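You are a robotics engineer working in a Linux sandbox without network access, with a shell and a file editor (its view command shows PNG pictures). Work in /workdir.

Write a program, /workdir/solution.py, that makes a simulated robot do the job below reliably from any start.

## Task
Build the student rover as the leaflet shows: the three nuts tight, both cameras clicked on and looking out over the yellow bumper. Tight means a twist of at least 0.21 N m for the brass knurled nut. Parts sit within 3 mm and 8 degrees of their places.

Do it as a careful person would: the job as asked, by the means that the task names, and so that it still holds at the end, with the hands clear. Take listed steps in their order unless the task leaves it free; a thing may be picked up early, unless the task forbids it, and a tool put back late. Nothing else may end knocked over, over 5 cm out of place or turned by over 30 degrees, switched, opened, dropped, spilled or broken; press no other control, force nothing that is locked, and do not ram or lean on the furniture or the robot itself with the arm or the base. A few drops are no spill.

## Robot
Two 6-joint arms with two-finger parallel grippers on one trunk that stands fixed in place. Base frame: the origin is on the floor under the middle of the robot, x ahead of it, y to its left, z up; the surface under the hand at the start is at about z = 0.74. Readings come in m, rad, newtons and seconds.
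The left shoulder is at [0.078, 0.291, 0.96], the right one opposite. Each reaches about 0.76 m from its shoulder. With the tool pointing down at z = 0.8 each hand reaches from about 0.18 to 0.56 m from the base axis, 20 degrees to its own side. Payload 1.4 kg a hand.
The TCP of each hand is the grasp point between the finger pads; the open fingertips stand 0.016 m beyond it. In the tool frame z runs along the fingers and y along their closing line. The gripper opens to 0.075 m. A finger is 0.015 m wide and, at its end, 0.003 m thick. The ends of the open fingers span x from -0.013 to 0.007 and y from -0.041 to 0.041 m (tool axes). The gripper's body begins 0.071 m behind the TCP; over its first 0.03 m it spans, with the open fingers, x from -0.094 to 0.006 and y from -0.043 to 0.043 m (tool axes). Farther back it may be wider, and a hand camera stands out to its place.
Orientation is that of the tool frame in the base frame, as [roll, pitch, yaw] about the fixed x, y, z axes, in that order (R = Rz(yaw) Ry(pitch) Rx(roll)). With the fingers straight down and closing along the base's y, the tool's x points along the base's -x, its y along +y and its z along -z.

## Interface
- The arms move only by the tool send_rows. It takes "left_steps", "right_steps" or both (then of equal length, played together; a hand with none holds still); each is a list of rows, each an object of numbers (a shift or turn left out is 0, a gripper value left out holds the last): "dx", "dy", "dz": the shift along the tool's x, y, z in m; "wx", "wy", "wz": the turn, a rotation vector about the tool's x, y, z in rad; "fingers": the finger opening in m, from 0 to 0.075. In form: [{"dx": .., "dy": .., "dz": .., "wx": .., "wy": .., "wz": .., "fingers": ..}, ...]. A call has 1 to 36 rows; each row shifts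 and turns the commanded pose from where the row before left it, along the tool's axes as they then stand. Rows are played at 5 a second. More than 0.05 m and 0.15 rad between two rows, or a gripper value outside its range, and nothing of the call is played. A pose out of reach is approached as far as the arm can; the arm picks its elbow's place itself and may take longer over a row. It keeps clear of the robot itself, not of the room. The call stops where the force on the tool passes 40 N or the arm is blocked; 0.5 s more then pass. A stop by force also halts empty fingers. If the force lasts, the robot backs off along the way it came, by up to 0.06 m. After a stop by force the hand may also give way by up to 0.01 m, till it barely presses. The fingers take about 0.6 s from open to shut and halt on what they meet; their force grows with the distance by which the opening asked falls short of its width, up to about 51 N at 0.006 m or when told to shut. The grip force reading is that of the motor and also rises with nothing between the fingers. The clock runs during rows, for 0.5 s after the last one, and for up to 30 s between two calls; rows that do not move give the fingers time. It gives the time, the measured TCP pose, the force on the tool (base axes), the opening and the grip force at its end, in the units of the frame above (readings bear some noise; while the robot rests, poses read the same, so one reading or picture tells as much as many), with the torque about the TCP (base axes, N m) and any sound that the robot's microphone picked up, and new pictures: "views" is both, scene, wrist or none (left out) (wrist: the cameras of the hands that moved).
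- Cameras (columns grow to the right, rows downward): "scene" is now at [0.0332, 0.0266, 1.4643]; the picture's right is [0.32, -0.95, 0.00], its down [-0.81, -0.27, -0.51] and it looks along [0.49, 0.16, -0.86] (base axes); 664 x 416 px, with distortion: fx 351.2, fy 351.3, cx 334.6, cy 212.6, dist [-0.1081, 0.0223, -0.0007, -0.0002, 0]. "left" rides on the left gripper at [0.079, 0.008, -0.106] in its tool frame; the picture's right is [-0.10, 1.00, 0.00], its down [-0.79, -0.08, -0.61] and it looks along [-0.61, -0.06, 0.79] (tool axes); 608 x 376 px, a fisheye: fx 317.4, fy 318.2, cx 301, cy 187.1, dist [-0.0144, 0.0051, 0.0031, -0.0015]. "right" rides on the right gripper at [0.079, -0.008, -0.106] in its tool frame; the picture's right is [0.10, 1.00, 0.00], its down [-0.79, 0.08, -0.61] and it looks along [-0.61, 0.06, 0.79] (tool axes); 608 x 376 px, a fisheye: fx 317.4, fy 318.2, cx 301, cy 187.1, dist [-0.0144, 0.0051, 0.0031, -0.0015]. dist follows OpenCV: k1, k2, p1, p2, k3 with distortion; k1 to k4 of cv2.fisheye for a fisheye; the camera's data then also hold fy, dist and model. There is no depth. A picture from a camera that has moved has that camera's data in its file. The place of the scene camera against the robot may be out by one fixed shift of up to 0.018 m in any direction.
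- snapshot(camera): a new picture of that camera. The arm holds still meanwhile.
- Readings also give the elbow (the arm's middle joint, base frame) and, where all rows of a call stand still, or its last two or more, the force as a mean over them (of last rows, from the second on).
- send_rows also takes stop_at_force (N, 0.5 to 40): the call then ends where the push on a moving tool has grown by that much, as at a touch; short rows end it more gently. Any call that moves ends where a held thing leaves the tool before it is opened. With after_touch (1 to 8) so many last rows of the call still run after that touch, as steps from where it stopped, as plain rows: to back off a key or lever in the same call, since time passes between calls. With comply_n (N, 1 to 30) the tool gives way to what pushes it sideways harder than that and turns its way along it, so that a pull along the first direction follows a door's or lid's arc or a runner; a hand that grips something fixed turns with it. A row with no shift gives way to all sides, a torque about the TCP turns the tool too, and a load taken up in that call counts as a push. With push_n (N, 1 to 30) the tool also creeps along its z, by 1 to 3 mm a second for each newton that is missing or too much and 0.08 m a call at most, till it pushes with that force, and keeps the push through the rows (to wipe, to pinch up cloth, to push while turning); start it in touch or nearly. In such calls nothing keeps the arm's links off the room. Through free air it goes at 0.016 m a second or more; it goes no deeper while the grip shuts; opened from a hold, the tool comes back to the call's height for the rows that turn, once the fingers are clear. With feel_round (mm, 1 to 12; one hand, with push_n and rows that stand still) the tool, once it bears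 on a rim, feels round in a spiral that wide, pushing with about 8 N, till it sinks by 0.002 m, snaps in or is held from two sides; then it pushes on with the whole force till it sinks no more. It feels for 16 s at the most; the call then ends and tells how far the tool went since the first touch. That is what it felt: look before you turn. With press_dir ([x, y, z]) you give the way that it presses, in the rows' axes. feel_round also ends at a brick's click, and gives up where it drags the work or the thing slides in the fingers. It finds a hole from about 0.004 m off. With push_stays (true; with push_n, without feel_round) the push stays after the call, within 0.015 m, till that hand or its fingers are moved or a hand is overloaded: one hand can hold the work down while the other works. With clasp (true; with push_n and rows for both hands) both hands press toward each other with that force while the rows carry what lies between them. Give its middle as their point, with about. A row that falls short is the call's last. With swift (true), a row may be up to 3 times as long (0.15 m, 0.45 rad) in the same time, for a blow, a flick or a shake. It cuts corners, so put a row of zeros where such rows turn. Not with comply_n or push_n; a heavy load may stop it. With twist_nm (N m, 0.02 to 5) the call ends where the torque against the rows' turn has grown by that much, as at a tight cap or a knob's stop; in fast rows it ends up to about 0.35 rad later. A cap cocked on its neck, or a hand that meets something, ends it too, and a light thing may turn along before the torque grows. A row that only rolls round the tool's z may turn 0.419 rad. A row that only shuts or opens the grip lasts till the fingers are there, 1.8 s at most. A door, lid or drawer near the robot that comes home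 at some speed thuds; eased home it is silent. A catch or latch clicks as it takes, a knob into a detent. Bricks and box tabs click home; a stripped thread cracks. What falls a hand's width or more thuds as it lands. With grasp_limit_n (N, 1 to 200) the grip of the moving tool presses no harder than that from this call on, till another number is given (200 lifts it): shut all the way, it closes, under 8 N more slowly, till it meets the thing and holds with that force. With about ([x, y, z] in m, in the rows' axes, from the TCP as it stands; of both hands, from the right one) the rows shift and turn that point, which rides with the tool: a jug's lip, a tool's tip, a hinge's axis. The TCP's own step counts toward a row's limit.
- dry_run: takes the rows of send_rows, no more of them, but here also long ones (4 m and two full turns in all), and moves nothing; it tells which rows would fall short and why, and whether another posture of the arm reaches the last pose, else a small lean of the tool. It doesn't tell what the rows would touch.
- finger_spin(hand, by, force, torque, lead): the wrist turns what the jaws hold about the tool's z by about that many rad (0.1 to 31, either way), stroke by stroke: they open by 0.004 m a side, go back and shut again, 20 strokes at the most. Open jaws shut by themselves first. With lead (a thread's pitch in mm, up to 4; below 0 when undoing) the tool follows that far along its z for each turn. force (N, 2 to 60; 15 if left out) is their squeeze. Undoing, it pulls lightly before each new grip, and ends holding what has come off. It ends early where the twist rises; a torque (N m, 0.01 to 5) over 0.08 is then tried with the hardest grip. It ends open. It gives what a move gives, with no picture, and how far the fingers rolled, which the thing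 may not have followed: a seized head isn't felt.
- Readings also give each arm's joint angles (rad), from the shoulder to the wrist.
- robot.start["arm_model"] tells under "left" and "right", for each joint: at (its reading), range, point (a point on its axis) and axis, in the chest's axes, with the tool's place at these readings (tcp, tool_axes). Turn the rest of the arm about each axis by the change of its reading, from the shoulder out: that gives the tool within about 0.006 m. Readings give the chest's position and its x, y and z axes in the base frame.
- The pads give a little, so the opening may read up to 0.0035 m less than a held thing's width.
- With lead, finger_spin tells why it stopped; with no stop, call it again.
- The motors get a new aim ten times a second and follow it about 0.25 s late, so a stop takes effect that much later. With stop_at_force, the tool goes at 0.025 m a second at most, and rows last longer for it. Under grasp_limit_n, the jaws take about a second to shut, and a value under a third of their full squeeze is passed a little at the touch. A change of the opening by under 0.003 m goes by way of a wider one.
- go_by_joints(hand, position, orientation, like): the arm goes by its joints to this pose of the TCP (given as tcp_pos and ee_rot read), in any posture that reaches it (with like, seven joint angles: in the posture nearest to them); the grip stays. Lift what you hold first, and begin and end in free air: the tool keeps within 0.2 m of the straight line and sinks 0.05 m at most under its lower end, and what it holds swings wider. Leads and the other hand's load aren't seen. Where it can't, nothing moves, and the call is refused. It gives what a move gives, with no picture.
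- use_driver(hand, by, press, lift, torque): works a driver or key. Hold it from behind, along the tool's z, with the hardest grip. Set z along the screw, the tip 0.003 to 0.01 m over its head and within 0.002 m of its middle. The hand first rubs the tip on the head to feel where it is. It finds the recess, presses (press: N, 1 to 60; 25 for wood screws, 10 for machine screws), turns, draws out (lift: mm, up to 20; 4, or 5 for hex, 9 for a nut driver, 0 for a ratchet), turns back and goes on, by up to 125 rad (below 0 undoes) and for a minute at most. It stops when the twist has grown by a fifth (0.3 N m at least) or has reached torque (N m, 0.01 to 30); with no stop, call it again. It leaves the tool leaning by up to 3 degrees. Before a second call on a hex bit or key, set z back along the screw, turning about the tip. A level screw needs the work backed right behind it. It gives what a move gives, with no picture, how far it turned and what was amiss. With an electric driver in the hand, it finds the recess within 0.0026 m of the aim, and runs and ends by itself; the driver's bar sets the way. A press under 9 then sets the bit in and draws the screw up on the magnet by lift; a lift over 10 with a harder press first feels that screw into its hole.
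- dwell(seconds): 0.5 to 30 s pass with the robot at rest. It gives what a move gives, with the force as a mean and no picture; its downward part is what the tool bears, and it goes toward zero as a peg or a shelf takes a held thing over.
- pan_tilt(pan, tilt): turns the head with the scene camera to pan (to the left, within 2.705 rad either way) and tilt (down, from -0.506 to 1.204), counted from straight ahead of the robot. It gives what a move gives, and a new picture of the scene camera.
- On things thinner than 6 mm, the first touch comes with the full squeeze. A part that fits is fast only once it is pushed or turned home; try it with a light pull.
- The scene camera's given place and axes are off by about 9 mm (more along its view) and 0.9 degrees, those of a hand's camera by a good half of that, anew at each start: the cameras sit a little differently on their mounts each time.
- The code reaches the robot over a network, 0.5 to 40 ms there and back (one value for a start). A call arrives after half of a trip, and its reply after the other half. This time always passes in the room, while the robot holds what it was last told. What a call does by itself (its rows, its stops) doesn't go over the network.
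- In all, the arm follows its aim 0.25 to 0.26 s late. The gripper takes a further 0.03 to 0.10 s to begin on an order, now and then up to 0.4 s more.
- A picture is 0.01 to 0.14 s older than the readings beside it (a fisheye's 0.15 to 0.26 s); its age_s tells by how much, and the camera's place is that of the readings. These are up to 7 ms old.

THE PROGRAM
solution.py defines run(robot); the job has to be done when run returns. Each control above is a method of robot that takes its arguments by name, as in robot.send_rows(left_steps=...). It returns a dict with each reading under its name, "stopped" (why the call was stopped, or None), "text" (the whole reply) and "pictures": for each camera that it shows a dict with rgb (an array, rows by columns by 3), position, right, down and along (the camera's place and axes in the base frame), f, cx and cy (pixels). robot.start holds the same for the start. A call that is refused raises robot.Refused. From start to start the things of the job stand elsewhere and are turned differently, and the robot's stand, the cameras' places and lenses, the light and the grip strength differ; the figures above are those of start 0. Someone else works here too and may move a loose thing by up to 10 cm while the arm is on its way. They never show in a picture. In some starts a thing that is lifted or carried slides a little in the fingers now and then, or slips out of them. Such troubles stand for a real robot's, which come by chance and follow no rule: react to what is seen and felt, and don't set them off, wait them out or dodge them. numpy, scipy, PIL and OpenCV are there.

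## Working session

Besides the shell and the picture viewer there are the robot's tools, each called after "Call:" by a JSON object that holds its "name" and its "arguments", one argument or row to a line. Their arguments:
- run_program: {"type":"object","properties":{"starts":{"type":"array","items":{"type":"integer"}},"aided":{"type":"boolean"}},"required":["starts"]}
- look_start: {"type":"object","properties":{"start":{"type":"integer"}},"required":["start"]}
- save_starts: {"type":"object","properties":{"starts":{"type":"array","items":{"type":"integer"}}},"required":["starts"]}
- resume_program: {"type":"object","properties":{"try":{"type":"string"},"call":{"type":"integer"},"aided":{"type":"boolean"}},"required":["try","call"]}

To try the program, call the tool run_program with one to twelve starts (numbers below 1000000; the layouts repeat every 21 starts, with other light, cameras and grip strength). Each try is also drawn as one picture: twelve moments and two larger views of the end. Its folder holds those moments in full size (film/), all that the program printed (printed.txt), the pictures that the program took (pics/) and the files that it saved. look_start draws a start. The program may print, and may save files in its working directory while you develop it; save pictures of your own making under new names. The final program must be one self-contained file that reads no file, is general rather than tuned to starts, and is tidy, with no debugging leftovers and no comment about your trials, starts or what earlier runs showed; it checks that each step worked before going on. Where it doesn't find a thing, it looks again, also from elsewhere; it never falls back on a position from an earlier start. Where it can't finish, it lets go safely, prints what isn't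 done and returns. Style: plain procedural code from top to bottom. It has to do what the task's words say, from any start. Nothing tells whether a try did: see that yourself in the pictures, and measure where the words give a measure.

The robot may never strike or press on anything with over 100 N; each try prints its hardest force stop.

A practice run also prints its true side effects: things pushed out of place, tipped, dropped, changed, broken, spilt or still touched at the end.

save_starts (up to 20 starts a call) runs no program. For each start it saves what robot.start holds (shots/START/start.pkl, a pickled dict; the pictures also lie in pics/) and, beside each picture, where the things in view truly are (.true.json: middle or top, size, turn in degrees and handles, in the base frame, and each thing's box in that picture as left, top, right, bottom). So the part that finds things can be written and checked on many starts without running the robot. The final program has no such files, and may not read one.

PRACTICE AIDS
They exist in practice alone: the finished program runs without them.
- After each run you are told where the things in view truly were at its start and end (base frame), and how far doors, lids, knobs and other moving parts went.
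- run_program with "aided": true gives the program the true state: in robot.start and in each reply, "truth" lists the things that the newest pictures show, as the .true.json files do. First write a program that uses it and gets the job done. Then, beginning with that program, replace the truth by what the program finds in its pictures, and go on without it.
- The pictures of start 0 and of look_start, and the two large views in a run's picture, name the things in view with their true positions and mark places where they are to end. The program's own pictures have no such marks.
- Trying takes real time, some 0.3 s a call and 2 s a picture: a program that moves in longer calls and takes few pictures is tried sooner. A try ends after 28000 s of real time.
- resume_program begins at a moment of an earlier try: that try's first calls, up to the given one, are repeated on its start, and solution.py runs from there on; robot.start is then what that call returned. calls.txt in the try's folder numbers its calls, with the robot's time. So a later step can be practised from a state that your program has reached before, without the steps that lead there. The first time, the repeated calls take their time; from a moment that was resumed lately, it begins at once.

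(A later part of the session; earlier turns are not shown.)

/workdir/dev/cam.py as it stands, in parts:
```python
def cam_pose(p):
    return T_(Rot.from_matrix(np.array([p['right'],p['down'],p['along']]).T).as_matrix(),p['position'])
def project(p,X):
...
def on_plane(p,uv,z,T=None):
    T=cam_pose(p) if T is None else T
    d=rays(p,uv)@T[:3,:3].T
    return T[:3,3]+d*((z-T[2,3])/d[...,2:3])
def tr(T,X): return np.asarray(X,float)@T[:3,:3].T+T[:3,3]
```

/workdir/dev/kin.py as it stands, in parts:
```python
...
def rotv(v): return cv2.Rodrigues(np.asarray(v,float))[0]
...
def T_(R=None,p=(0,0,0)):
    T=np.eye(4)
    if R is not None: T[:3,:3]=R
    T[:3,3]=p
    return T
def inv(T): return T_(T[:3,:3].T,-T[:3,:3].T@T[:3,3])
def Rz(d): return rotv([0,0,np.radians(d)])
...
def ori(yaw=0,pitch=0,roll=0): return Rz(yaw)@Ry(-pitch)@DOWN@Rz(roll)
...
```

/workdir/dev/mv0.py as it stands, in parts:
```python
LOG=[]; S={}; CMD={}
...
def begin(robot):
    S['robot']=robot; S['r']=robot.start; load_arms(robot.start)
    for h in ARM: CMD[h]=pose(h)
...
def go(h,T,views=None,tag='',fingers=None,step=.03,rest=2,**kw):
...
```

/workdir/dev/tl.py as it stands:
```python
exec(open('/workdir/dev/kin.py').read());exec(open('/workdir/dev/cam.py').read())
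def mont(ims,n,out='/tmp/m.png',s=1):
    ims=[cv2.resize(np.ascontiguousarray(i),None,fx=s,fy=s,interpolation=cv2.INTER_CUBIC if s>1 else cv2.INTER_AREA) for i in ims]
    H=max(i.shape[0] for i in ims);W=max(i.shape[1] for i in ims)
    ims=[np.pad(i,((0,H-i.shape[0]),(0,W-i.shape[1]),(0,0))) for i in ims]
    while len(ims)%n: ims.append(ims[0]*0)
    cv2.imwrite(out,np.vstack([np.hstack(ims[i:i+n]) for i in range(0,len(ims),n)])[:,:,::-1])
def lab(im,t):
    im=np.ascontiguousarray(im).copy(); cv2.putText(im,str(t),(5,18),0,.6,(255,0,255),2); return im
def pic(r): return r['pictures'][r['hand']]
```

View /tmp/m.png

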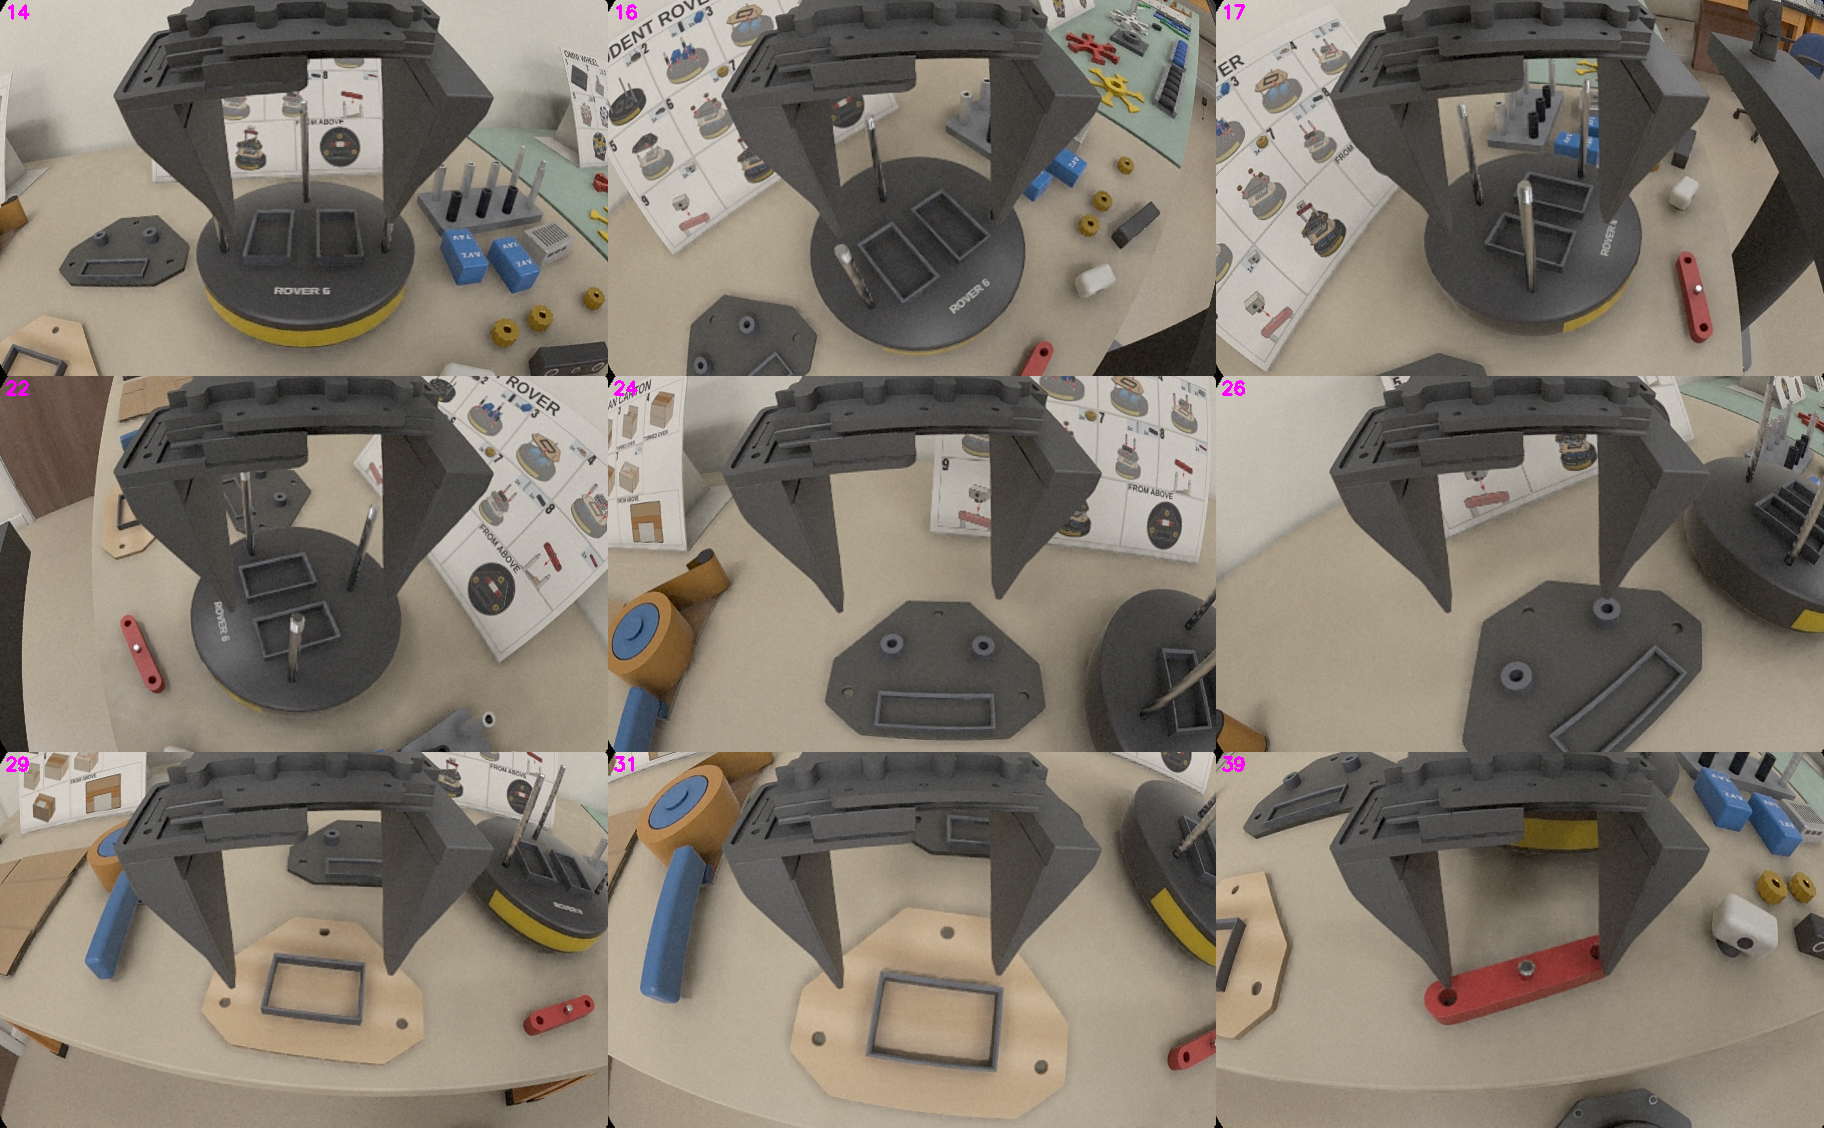

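View /tmp/m2.png

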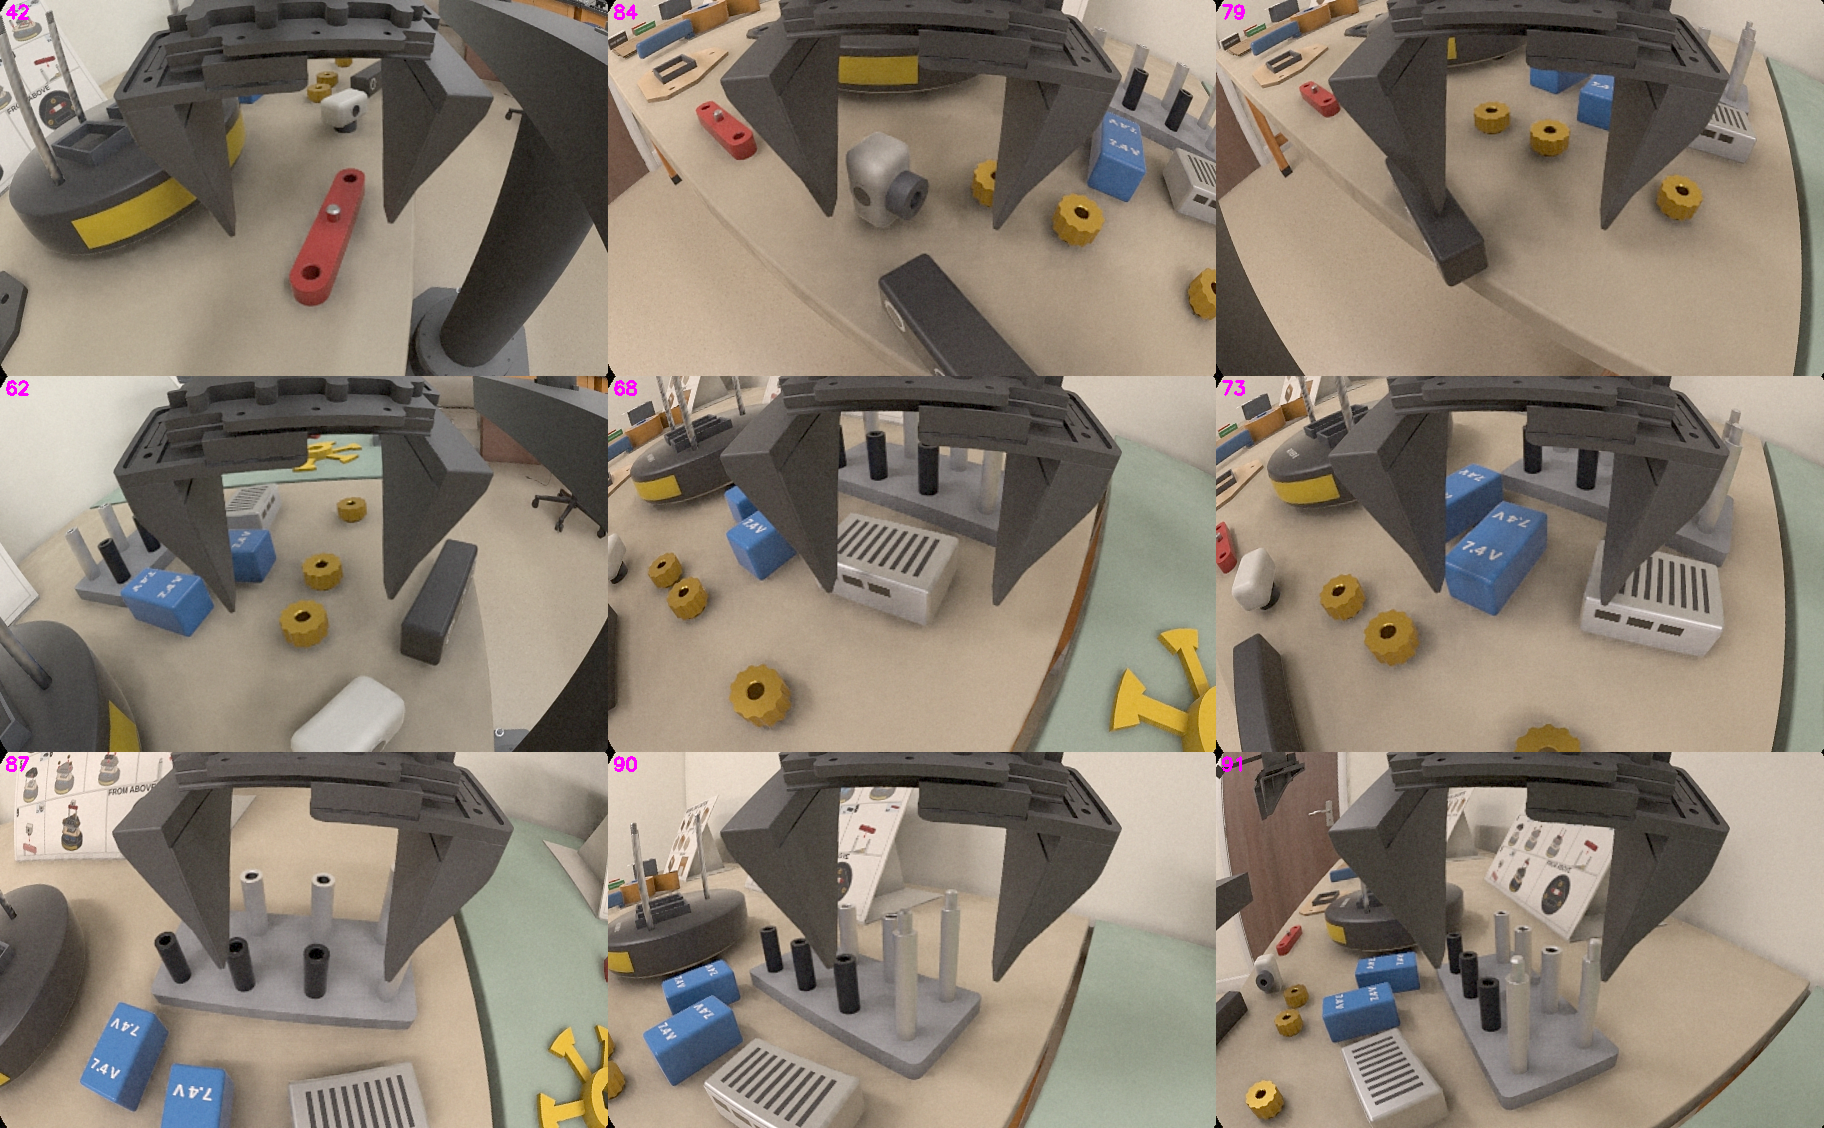

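```bash
cd /workdir; cat > dev/e3.py <<'E'
def run(robot):
    begin(robot); t0=time.time()
    L='left';R='right'
    go(L,T_(ori(60,15),[.2,.55,1.0]))
    go(R,T_(ori(-30,15),[.28,-.43,1.0]))
    r=dict(robot.pan_tilt(pan=.35,tilt=1.0)); r['tag']='scene'; r['hand']='scene'; LOG.append(r)
    go(L,T_(ori(0,50),[.5,.4,1.1]))
    for w in (.075,.04,.01): go(L,CMD[L],'wrist','fing',fingers=w)
    go(R,T_(ori(0,50),[.5,-.25,1.1]))
    for w in (.075,.04,.01): go(R,CMD[R],'wrist','fing',fingers=w)
    go(R,T_(ori(70,30),[.42,.03,1.0]),'wrist','obs',fingers=.075,rest=3)
    go(R,T_(ori(70,30),[.42,.05,.93]),'wrist','obs',rest=3)
    go(R,T_(ori(50,30),[.45,-.05,.93]),'wrist','obs',rest=3)
    go(R,T_(ori(20,20),[.42,-.15,.93]),'wrist','obs',rest=3)
    go(R,T_(ori(-30,15),[.28,-.43,1.0]))
    for yaw,pit,p in ((0,30,[.38,.22,1.0]),(0,10,[.38,.22,.97]),(0,30,[.38,.22,1.0]),(-10,25,[.52,.22,.97]),(0,30,[.38,.22,1.0]),(-80,5,[.44,.28,.96]),(70,5,[.42,.16,.96]),(20,20,[.42,.40,.96]),(30,10,[.3,.44,.9]),(-20,0,[.3,.2,.9]),(-40,10,[.32,.08,.88]),(-40,30,[.42,.02,.9]),(-40,45,[.52,-.04,.9])):
        go(L,T_(ori(yaw,pit),p),'wrist','v',fingers=.075,rest=3)
    print('real',time.time()-t0,time.time())
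    pickle.dump(LOG,open('log.pkl','wb'))
E
cat dev/kin.py dev/cam.py dev/mv0.py dev/e3.py | sed 's/^    print(len(LOG).*$/    if r["stopped"]: print(r["stopped"])/' > solution.py
```

```text
(no output)
```

Call:
{"name": "run_program", "arguments": {
  "starts": [0,1,3,6],
  "aided": true
}}

```text
start 0: the program ran to its end; ended at 67 s after 29 calls; force stops 0; side effects: none; picture: runs/006_start0/film.png
truly, at the start (base frame, m): round drive base middle [0.482, 0.208, 0.826], turned -79.0 degrees; blue battery pack middle [0.465, 0.041, 0.755], turned -93.0 degrees; blue battery pack middle [0.438, -0.038, 0.755], turned -93.0 degrees; short black post middle [0.534, 0.02, 0.774], turned -90.0 degrees; long silver post middle [0.586, 0.02, 0.782], turned -90.0 degrees; short black post middle [0.534, -0.03, 0.774], turned -90.0 degrees; long silver post middle [0.586, -0.03, 0.782], turned -90.0 degrees; short black post middle [0.534, -0.08, 0.774], turned -90.0 degrees; long silver post middle [0.586, -0.08, 0.782], turned -90.0 degrees; plywood deck middle [0.345, 0.503, 0.748], turned -95.0 degrees; mini computer middle [0.453, -0.135, 0.754], turned -92.0 degrees; black top deck middle [0.541, 0.499, 0.75], turned -104.0 degrees; mast rod middle [0.534, -0.13, 0.789], turned -90.0 degrees; mast rod middle [0.586, -0.13, 0.789], turned -90.0 degrees; red crossbar middle [0.293, 0.306, 0.751], turned -94.0 degrees; brass knurled nut middle [0.307, 0.05, 0.748], turned -177.0 degrees
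truly, at the end (base frame, m): round drive base middle [0.482, 0.208, 0.826], turned -79.0 degrees; blue battery pack middle [0.465, 0.041, 0.755], turned -93.0 degrees; blue battery pack middle [0.438, -0.038, 0.755], turned -93.0 degrees; short black post middle [0.534, 0.02, 0.774], turned -90.0 degrees; long silver post middle [0.586, 0.02, 0.782], turned -90.0 degrees; short black post middle [0.534, -0.03, 0.774], turned -90.0 degrees; long silver post middle [0.586, -0.03, 0.782], turned -90.0 degrees; short black post middle [0.534, -0.08, 0.774], turned -90.0 degrees; long silver post middle [0.586, -0.08, 0.782], turned -90.0 degrees; plywood deck middle [0.345, 0.503, 0.748], turned -95.0 degrees; mini computer middle [0.453, -0.135, 0.754], turned -92.0 degrees; black top deck middle [0.541, 0.499, 0.75], turned -104.0 degrees; mast rod middle [0.534, -0.13, 0.789], turned -90.0 degrees; mast rod middle [0.586, -0.13, 0.789], turned -90.0 degrees; red crossbar middle [0.293, 0.306, 0.751], turned -94.0 degrees; brass knurled nut middle [0.307, 0.05, 0.748], turned -177.0 degrees
real 71.61859273910522 1797975158.5026224

start 1: the program ran to its end; ended at 68 s after 29 calls; force stops 0; side effects: none; picture: runs/006_start1/film.png
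truly, at the start (base frame, m): round drive base middle [0.499, 0.238, 0.826], turned -87.0 degrees; blue battery pack middle [0.451, 0.031, 0.755], turned -91.0 degrees; blue battery pack middle [0.542, 0.081, 0.755], turned -78.0 degrees; short black post middle [0.534, 0.02, 0.774], turned -90.0 degrees; long silver post middle [0.586, 0.02, 0.782], turned -90.0 degrees; short black post middle [0.534, -0.03, 0.774], turned -90.0 degrees; long silver post middle [0.586, -0.03, 0.782], turned -90.0 degrees; short black post middle [0.534, -0.08, 0.774], turned -90.0 degrees; long silver post middle [0.586, -0.08, 0.782], turned -90.0 degrees; plywood deck middle [0.351, 0.496, 0.748], turned -88.0 degrees; mini computer middle [0.459, -0.131, 0.754], turned -63.0 degrees; black top deck middle [0.53, 0.476, 0.75], turned -87.0 degrees; mast rod middle [0.534, -0.13, 0.789], turned -90.0 degrees; mast rod middle [0.586, -0.13, 0.789], turned -90.0 degrees; red crossbar middle [0.332, 0.287, 0.751], turned -64.0 degrees; brass knurled nut middle [0.351, 0.065, 0.748], turned -171.0 degrees
truly, at the end (base frame, m): round drive base middle [0.499, 0.238, 0.826], turned -87.0 degrees; blue battery pack middle [0.451, 0.031, 0.755], turned -91.0 degrees; blue battery pack middle [0.542, 0.081, 0.755], turned -78.0 degrees; short black post middle [0.534, 0.02, 0.774], turned -90.0 degrees; long silver post middle [0.586, 0.02, 0.782], turned -90.0 degrees; short black post middle [0.534, -0.03, 0.774], turned -90.0 degrees; long silver post middle [0.586, -0.03, 0.782], turned -90.0 degrees; short black post middle [0.534, -0.08, 0.774], turned -90.0 degrees; long silver post middle [0.586, -0.08, 0.782], turned -90.0 degrees; plywood deck middle [0.351, 0.496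, 0.748], turned -88.0 degrees; mini computer middle [0.459, -0.131, 0.754], turned -63.0 degrees; mast rod middle [0.534, -0.13, 0.789], turned -90.0 degrees; mast rod middle [0.586, -0.13, 0.789], turned -90.0 degrees; red crossbar middle [0.332, 0.287, 0.751], turned -64.0 degrees; brass knurled nut middle [0.351, 0.065, 0.748], turned -171.0 degrees; brass knurled nut middle [0.415, -0.038, 0.748], turned 154.0 degrees
real 71.14394283294678 1797975159.9285617

start 3: the program ran to its end; ended at 66 s after 29 calls; force stops 0; side effects: none; picture: runs/006_start3/film.png
truly, at the start (base frame, m): round drive base middle [0.483, 0.229, 0.826], turned -98.0 degrees; blue battery pack middle [0.462, 0.056, 0.755], turned -105.0 degrees; blue battery pack middle [0.441, -0.004, 0.755], turned -91.0 degrees; short black post middle [0.534, 0.02, 0.774], turned -90.0 degrees; long silver post middle [0.586, 0.02, 0.782], turned -90.0 degrees; short black post middle [0.534, -0.03, 0.774], turned -90.0 degrees; long silver post middle [0.586, -0.03, 0.782], turned -90.0 degrees; short black post middle [0.534, -0.08, 0.774], turned -90.0 degrees; long silver post middle [0.586, -0.08, 0.782], turned -90.0 degrees; plywood deck middle [0.354, 0.489, 0.748], turned -88.0 degrees; mini computer middle [0.462, -0.101, 0.754], turned -84.0 degrees; black top deck middle [0.539, 0.475, 0.75], turned -90.0 degrees; mast rod middle [0.534, -0.13, 0.789], turned -90.0 degrees; mast rod middle [0.586, -0.13, 0.789], turned -90.0 degrees; red crossbar middle [0.299, 0.262, 0.751], turned -70.0 degrees; brass knurled nut middle [0.383, 0.068, 0.748], turned 159.0 degrees
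truly, at the end (base frame, m): round drive base middle [0.483, 0.229, 0.826], turned -98.0 degrees; blue battery pack middle [0.462, 0.056, 0.755], turned -105.0 degrees; blue battery pack middle [0.441, -0.004, 0.755], turned -91.0 degrees; short black post middle [0.534, 0.02, 0.774], turned -90.0 degrees; long silver post middle [0.586, 0.02, 0.782], turned -90.0 degrees; short black post middle [0.534, -0.03, 0.774], turned -90.0 degrees; long silver post middle [0.586, -0.03, 0.782], turned -90.0 degrees; short black post middle [0.534, -0.08, 0.774], turned -90.0 degrees; long silver post middle [0.586, -0.08, 0.782], turned -90.0 degrees; plywood deck middle [0.354, 0.489, 0.748], turned -88.0 degrees; mini computer middle [0.462, -0.101, 0.754], turned -84.0 degrees; black top deck middle [0.539, 0.475, 0.75], turned -90.0 degrees; mast rod middle [0.534, -0.13, 0.789], turned -90.0 degrees; mast rod middle [0.586, -0.13, 0.789], turned -90.0 degrees; red crossbar middle [0.299, 0.262, 0.751], turned -70.0 degrees; brass knurled nut middle [0.383, 0.068, 0.748], turned 159.0 degrees
real 70.2407214641571 1797975154.5462804

start 6: the program ran to its end; ended at 68 s after 29 calls; force stops 0; side effects: none; picture: runs/006_start6/film.png
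truly, at the start (base frame, m): round drive base middle [0.476, 0.236, 0.826], turned -91.0 degrees; blue battery pack middle [0.515, 0.091, 0.755], turned -89.0 degrees; blue battery pack middle [0.435, 0.034, 0.755], turned -80.0 degrees; short black post middle [0.534, 0.02, 0.774], turned -90.0 degrees; long silver post middle [0.586, 0.02, 0.782], turned -90.0 degrees; short black post middle [0.534, -0.03, 0.774], turned -90.0 degrees; long silver post middle [0.586, -0.03, 0.782], turned -90.0 degrees; short black post middle [0.534, -0.08, 0.774], turned -90.0 degrees; long silver post middle [0.586, -0.08, 0.782], turned -90.0 degrees; plywood deck middle [0.35, 0.472, 0.748], turned -95.0 degrees; mini computer middle [0.455, -0.118, 0.754], turned -80.0 degrees; black top deck middle [0.536, 0.475, 0.75], turned -81.0 degrees; mast rod middle [0.534, -0.13, 0.789], turned -90.0 degrees; mast rod middle [0.586, -0.13, 0.789], turned -90.0 degrees; red crossbar middle [0.298, 0.26, 0.751], turned -87.0 degrees; brass knurled nut middle [0.343, 0.061, 0.748], turned 163.0 degrees
truly, at the end (base frame, m): round drive base middle [0.476, 0.236, 0.826], turned -91.0 degrees; blue battery pack middle [0.515, 0.091, 0.755], turned -89.0 degrees; blue battery pack middle [0.435, 0.034, 0.755], turned -80.0 degrees; short black post middle [0.534, 0.02, 0.774], turned -90.0 degrees; long silver post middle [0.586, 0.02, 0.782], turned -90.0 degrees; short black post middle [0.534, -0.03, 0.774], turned -90.0 degrees; long silver post middle [0.586, -0.03, 0.782], turned -90.0 degrees; short black post middle [0.534, -0.08, 0.774], turned -90.0 degrees; long silver post middle [0.586, -0.08, 0.782], turned -90.0 degrees; plywood deck middle [0.35, 0.472, 0.748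], turned -95.0 degrees; mini computer middle [0.455, -0.118, 0.754], turned -80.0 degrees; mast rod middle [0.534, -0.13, 0.789], turned -90.0 degrees; mast rod middle [0.586, -0.13, 0.789], turned -90.0 degrees; red crossbar middle [0.298, 0.26, 0.751], turned -87.0 degrees; brass knurled nut middle [0.343, 0.061, 0.748], turned 163.0 degrees; brass knurled nut middle [0.285, 0.032, 0.748], turned -173.0 degrees
real 71.26994895935059 1797975156.6303756
```

```bash
cd /workdir; ls runs
```

```text
002_start1
004_start4
005_start4
006_start0
006_start1
006_start3
006_start6
```

```bash
cd /workdir; cat >> dev/tl.py <<'E'
def rect(p,Tc,To,z,half=.12,res=.0004,gam=.6):
    n=int(2*half/res); g=(np.arange(n)-(n-1)/2)*res
    X=np.stack([-g[:,None]+0*g[None],-g[None]+0*g[:,None],np.full((n,n),z)],-1)
    uv=project(p,tr(inv(Tc)@To,X)).astype(np.float32)
    im=cv2.remap(p['rgb'],uv[...,0],uv[...,1],cv2.INTER_CUBIC); im=(255*(im/255.)**gam).astype(np.uint8)
    for k in range(-int(half*100),int(half*100)+1):
        c=int(round((n-1)/2-k*.01/res))
        if k%2==0: cv2.putText(im,str(k*10),(c-10,12),0,.35,(255,0,0)); cv2.putText(im,str(k*10),(0,c+4),0,.35,(255,0,0))
        for j in range(-int(half*100),int(half*100)+1):
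            d=int(round((n-1)/2-j*.01/res))
            if 0<=c<n and 0<=d<n: cv2.circle(im,(c,d),1 if k%2==0 and j%2==0 else 0,(0,255,0),-1)
    return im
E
cat > /tmp/t.py <<'E'
exec(open('dev/tl.py').read())
from scipy.optimize import least_squares
L=pickle.load(open('runs/005_start4/log.pkl','rb'))
sc=pickle.load(open('runs/004_start4/log.pkl','rb'))[-1]['pictures']['scene']
def f(i,k,**pts):
    return i,{n:(607-(u-608*(k%3)),375-(v-376*(k//3))) for n,(u,v) in pts.items()}
obs=[f(14,0,rR=(304,101),bR=(307,202),bL=(225,251),bQ=(386,251),tL1=(255,210),tL2=(293,209),tL3=(286,255),tL4=(241,255),tQ1=(315,209),tQ2=(355,209),tQ3=(363,255),tQ4=(317,255),s1=(457,193),s2=(487,190),s3=(513,187),l1=(442,168),l2=(470,165),l3=(497,163),m1=(542,164),m2=(524,146),kL=(100,235),kQ=(151,232),hL=(75,267),hQ=(168,261),hR=(135,222),pR=(55,330),n1=(505,328),n2=(541,315),n3=(595,295)),
f(16,1,rR=(869,118),bR=(882,200),bL=(870,303),rL=(841,248),tL1=(859,242),tL2=(891,222),tL3=(938,277),tL4=(904,301),tQ1=(911,210),tQ2=(943,189),tQ3=(990,236),tQ4=(959,261),kL=(702,365),kQ=(747,324),hQ=(797,341),hR=(712,320),l1=(966,94),n1=(1091,223),n2=(1104,198),n3=(1127,163),cQ=(1045,352)),
f(17,2,rR=(1462,104),bR=(1479,203),bL=(1531,289),rL=(1524,184),rQ=(1587,81),bQ=(1583,176),tL1=(1485,242),tL2=(1499,212),tL3=(1576,231),tL4=(1566,265),tQ2=(1521,172),tQ3=(1593,186),tQ4=(1584,212),cQ=(1687,260),cL=(1703,327),st=(1698,288),l1=(1498,104),s1=(1535,114),s2=(1542,99)),
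f(22,3,rR=(372,506),bR=(352,587),bL=(251,553),rL=(245,474),rQ=(297,621),bQ=(292,679),tL1=(308,553),tL2=(317,579),tL3=(244,595),tL4=(239,567),tQ1=(326,601),tQ2=(340,636),tQ3=(264,657),tQ4=(253,620),cQ=(152,680),cL=(128,623),st=(136,648),kQ=(280,496),l1=(489,719)),
f(24,4,kL=(891,644),kQ=(983,646),hL=(847,692),hQ=(1023,695),hR=(938,611),bL=(1146,713),bR=(1192,624),tL1=(1161,649),tL2=(1196,648),tL4=(1175,731),fr1=(877,691),fr2=(995,694),fr3=(995,728),fr4=(874,725),o1=(909,601),o2=(968,602),o3=(1006,624),o4=(1042,668),o5=(1045,706),o6=(1003,739),o7=(864,735),o8=(825,701),o9=(831,664),o10=(870,621)),
f(26,5,kL=(1516,675),kQ=(1606,608),hQ=(1677,628),hR=(1527,610),bL=(1790,560),bR=(1750,481),fr2=(1654,645),fr3=(1686,672),fr1=(1550,738),o1=(1484,619),o2=(1547,580),o4=(1668,590),o5=(1702,616),o6=(1701,669),o10=(1470,672)),
f(29,6,pR=(324,931),pL=(224,1002),pQ=(402,1024),g1=(274,954),g2=(365,959),g3=(362,1020),g4=(261,1011),cL=(540,1020),cQ=(586,1002),st=(570,1008),kL=(331,833),bL=(509,862),rL=(543,773),rR=(564,765),bR=(534,838)),
f(31,7,pR=(947,932),pL=(819,1039),pQ=(1041,1067),g1=(882,971),g2=(1003,988),g3=(998,1071),g4=(865,1055),cL=(1186,1055),bL=(1181,852),q1=(911,907),q4=(1060,991),q5=(1062,1086),q6=(1015,1119),q7=(832,1095),q8=(790,1046),q9=(802,988)),
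('s',{n:(u/3+130-.33,v/3-.33) for n,(u,v) in dict(rR=(591,384),bR=(595,480),rL=(447,432),bL=(466,525),rQ=(633,498),bQ=(630,590),s1=(811,545),s2=(870,560),s3=(931,577),l1=(828,487),l2=(886,502),l3=(946,519),m1=(1007,566),m2=(1016,516),kL=(314,431),kQ=(391,447),hL=(265,468),hQ=(411,500),hR=(373,417),pR=(235,566),pL=(109,618),pQ=(252,675),cL=(402,720),cQ=(500,731),st=(450,722),n1=(722,749),n2=(787,767),n3=(910,811)).items()})]
known=dict(s1=(.534,.02,.794),s2=(.534,-.03,.794),s3=(.534,-.08,.794),l1=(.586,.02,.809),l2=(.586,-.03,.809),l3=(.586,-.08,.809),m1=(.534,-.13,.836),m2=(.586,-.13,.836),n1=(.353,.043,.756),st=(.306,.251,.762))
kz={n:.746 for n in 'hL hQ hR pL pQ pR o1 o2 o3 o4 o5 o6 o7 o8 o9 o10 q1 q4 q5 q6 q7 q8 q9'.split()}; kz.update(rR=.911,rL=.911,rQ=.911,kL=.76,kQ=.76,fr4=.754)
P=[sc if i=='s' else pic(L[i]) for i,_ in obs]
names=sorted({n for _,o in obs for n in o})
X0={}
for p,(i,o) in zip(P,obs):
    for n,uv in o.items(): X0[n]=on_plane(p,uv,known[n][2] if n in known else kz.get(n,.79 if n[0] in 'bt' else .755))
def cams(x): return [T_(rotv(x[6*k:6*k+3])@cam_pose(p)[:3,:3],p['position']+x[6*k+3:6*k+6]) for k,p in enumerate(P)]
def res(x):
    X=dict(zip(names,x[6*len(P):].reshape(-1,3))); r=[x[:6*len(P)]*10]
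    for p,T,(i,o) in zip(P,cams(x),obs):
        r.append((project(p,tr(inv(T),np.array([X[n] for n in o])))-np.array(list(o.values()))).ravel())
    r+=[(X[n]-v)*2000 for n,v in known.items()]+[[(X[n][2]-v)*2000] for n,v in kz.items()]
    return np.concatenate(r)
s=least_squares(res,np.r_[np.zeros(6*len(P)),np.array([X0[n] for n in names]).ravel()],loss='soft_l1')
print(np.sqrt(np.mean(s.fun**2)))
for k,(i,_) in enumerate(obs): print(i,np.round(np.degrees(s.x[6*k:6*k+3]),1),np.round(s.x[6*k+3:6*k+6]*1e3,1))
X=dict(zip(names,s.x[6*len(P):].reshape(-1,3)))
for pre,c,y in (('rbt',(.485,.219,.74),-7),('hkfo',(.538,.455,.74),2),('pgq',(.339,.501,.74),-3),('c',(.306,.251,.74),11)):
    print({n:np.round(tr(inv(T_(Rz(y),c)),X[n])*1e3,1).tolist() for n in names if n[0] in pre})
pickle.dump({i:T for (i,_),T in zip(obs,cams(s.x))},open('dev/cams4.pkl','wb'))
print(X['n2'],X['n3'])
E
python3 /tmp/t.py
```

```text
0.8598364197680487
14 [-0.5 -3.5  0.3] [-12.5   1.2   7.8]
16 [-0.4 -4.5  0.5] [-8.8  0.2  6.6]
17 [ 0.3 -3.5  0.7] [-4.4  6.3 12.7]
22 [-0.5 -2.8 -0.1] [-7.7 -1.7 11.8]
24 [ 4.7 -6.8  2.3] [-14.5  -6.8  12.4]
26 [ 4.  -9.5  1.4] [ 2.8  9.7 35.2]
29 [ 2.2 -1.9  0.3] [-11.2   6.7   8.4]
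31 [ 2.1 -1.4  0. ] [-3.3  9.6  5.8]
s [0.5 1.  0.3] [ -5.4 -15.8   0.1]
{'bL': [-28.7, 74.9, 58.0], 'bQ': [-30.2, -75.9, 56.0], 'bR': [60.8, 0.1, 54.4], 'rL': [-27.8, 74.2, 170.9], 'rQ': [-28.9, -76.5, 170.9], 'rR': [58.1, -0.0, 171.2], 'tL1': [26.6, 51.4, 64.7], 'tL2': [26.5, 13.5, 66.7], 'tL3': [-48.5, 14.5, 69.3], 'tL4': [-47.1, 52.0, 67.0], 'tQ1': [26.1, -11.3, 65.2], 'tQ2': [25.3, -52.1, 65.7], 'tQ3': [-47.6, -51.6, 66.8], 'tQ4': [-47.6, -12.1, 67.0]}
{'fr1': [-34.5, 50.4, 8.6], 'fr2': [-29.3, -51.1, 1.6], 'fr3': [-62.1, -50.0, 5.7], 'fr4': [-67.1, 46.5, 14.0], 'hL': [-37.1, 76.9, 5.9], 'hQ': [-33.4, -72.9, 6.2], 'hR': [57.1, 3.7, 6.1], 'kL': [10.2, 43.0, 19.7], 'kQ': [11.5, -38.4, 19.7], 'o1': [71.7, 34.9, 6.0], 'o10': [39.2, 68.3, 6.1], 'o2': [71.2, -27.3, 6.0], 'o3': [43.7, -64.9, 6.0], 'o4': [-5.6, -95.8, 6.0], 'o5': [-43.2, -95.1, 6.1], 'o6': [-71.0, -57.4, 6.1], 'o7': [-74.7, 55.2, 6.0], 'o8': [-48.8, 95.6, 6.0], 'o9': [-10.7, 99.3, 6.0]}
{'g1': [17.3, 42.8, 12.0], 'g2': [13.2, -36.8, 24.2], 'g3': [-39.5, -39.3, 17.0], 'g4': [-39.1, 44.7, 9.5], 'pL': [-34.5, 78.5, 6.0], 'pQ': [-35.6, -73.6, 6.0], 'pR': [53.5, 2.0, 6.1], 'q1': [69.7, 30.3, 6.0], 'q4': [19.4, -85.4, 6.0], 'q5': [-48.9, -91.5, 6.0], 'q6': [-72.5, -59.0, 6.0], 'q7': [-70.5, 63.6, 6.0], 'q8': [-43.7, 98.5, 6.0], 'q9': [-1.9, 97.9, 6.0]}
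{'cL': [-0.1, 40.4, 14.8], 'cQ': [-0.1, -39.8, 14.8]}
[ 0.3553638  -0.0087334   0.75377327] [ 0.34961651 -0.10610567  0.75372465]
```

```bash
cd /workdir
cat > /tmp/t.py <<'E'
exec(open('dev/tl.py').read())
L=pickle.load(open('runs/005_start4/log.pkl','rb'))
g=lambda im:(255*(im/255.)**.7).astype(np.uint8)
def c(i,x,y,h=50): 
    im=np.pad(g(pic(L[i])['rgb'][::-1,::-1]),((100,100),(100,100),(0,0)))
    return lab(cv2.resize(im[y+100-h:y+100+h,x+100-h:x+100+h],(400,400),interpolation=cv2.INTER_CUBIC),i)
mont([c(17,310,215),c(22,297,265),c(42,80,190,80),c(42,335,210),c(84,280,180,60),c(90,320,170),c(91,305,225),c(68,152,318,40),c(26,300,300,30),c(39,528,175),c(14,560,340),c(73,420,230,80)],4)
E
python3 /tmp/t.py
```

```text
(no output)
```

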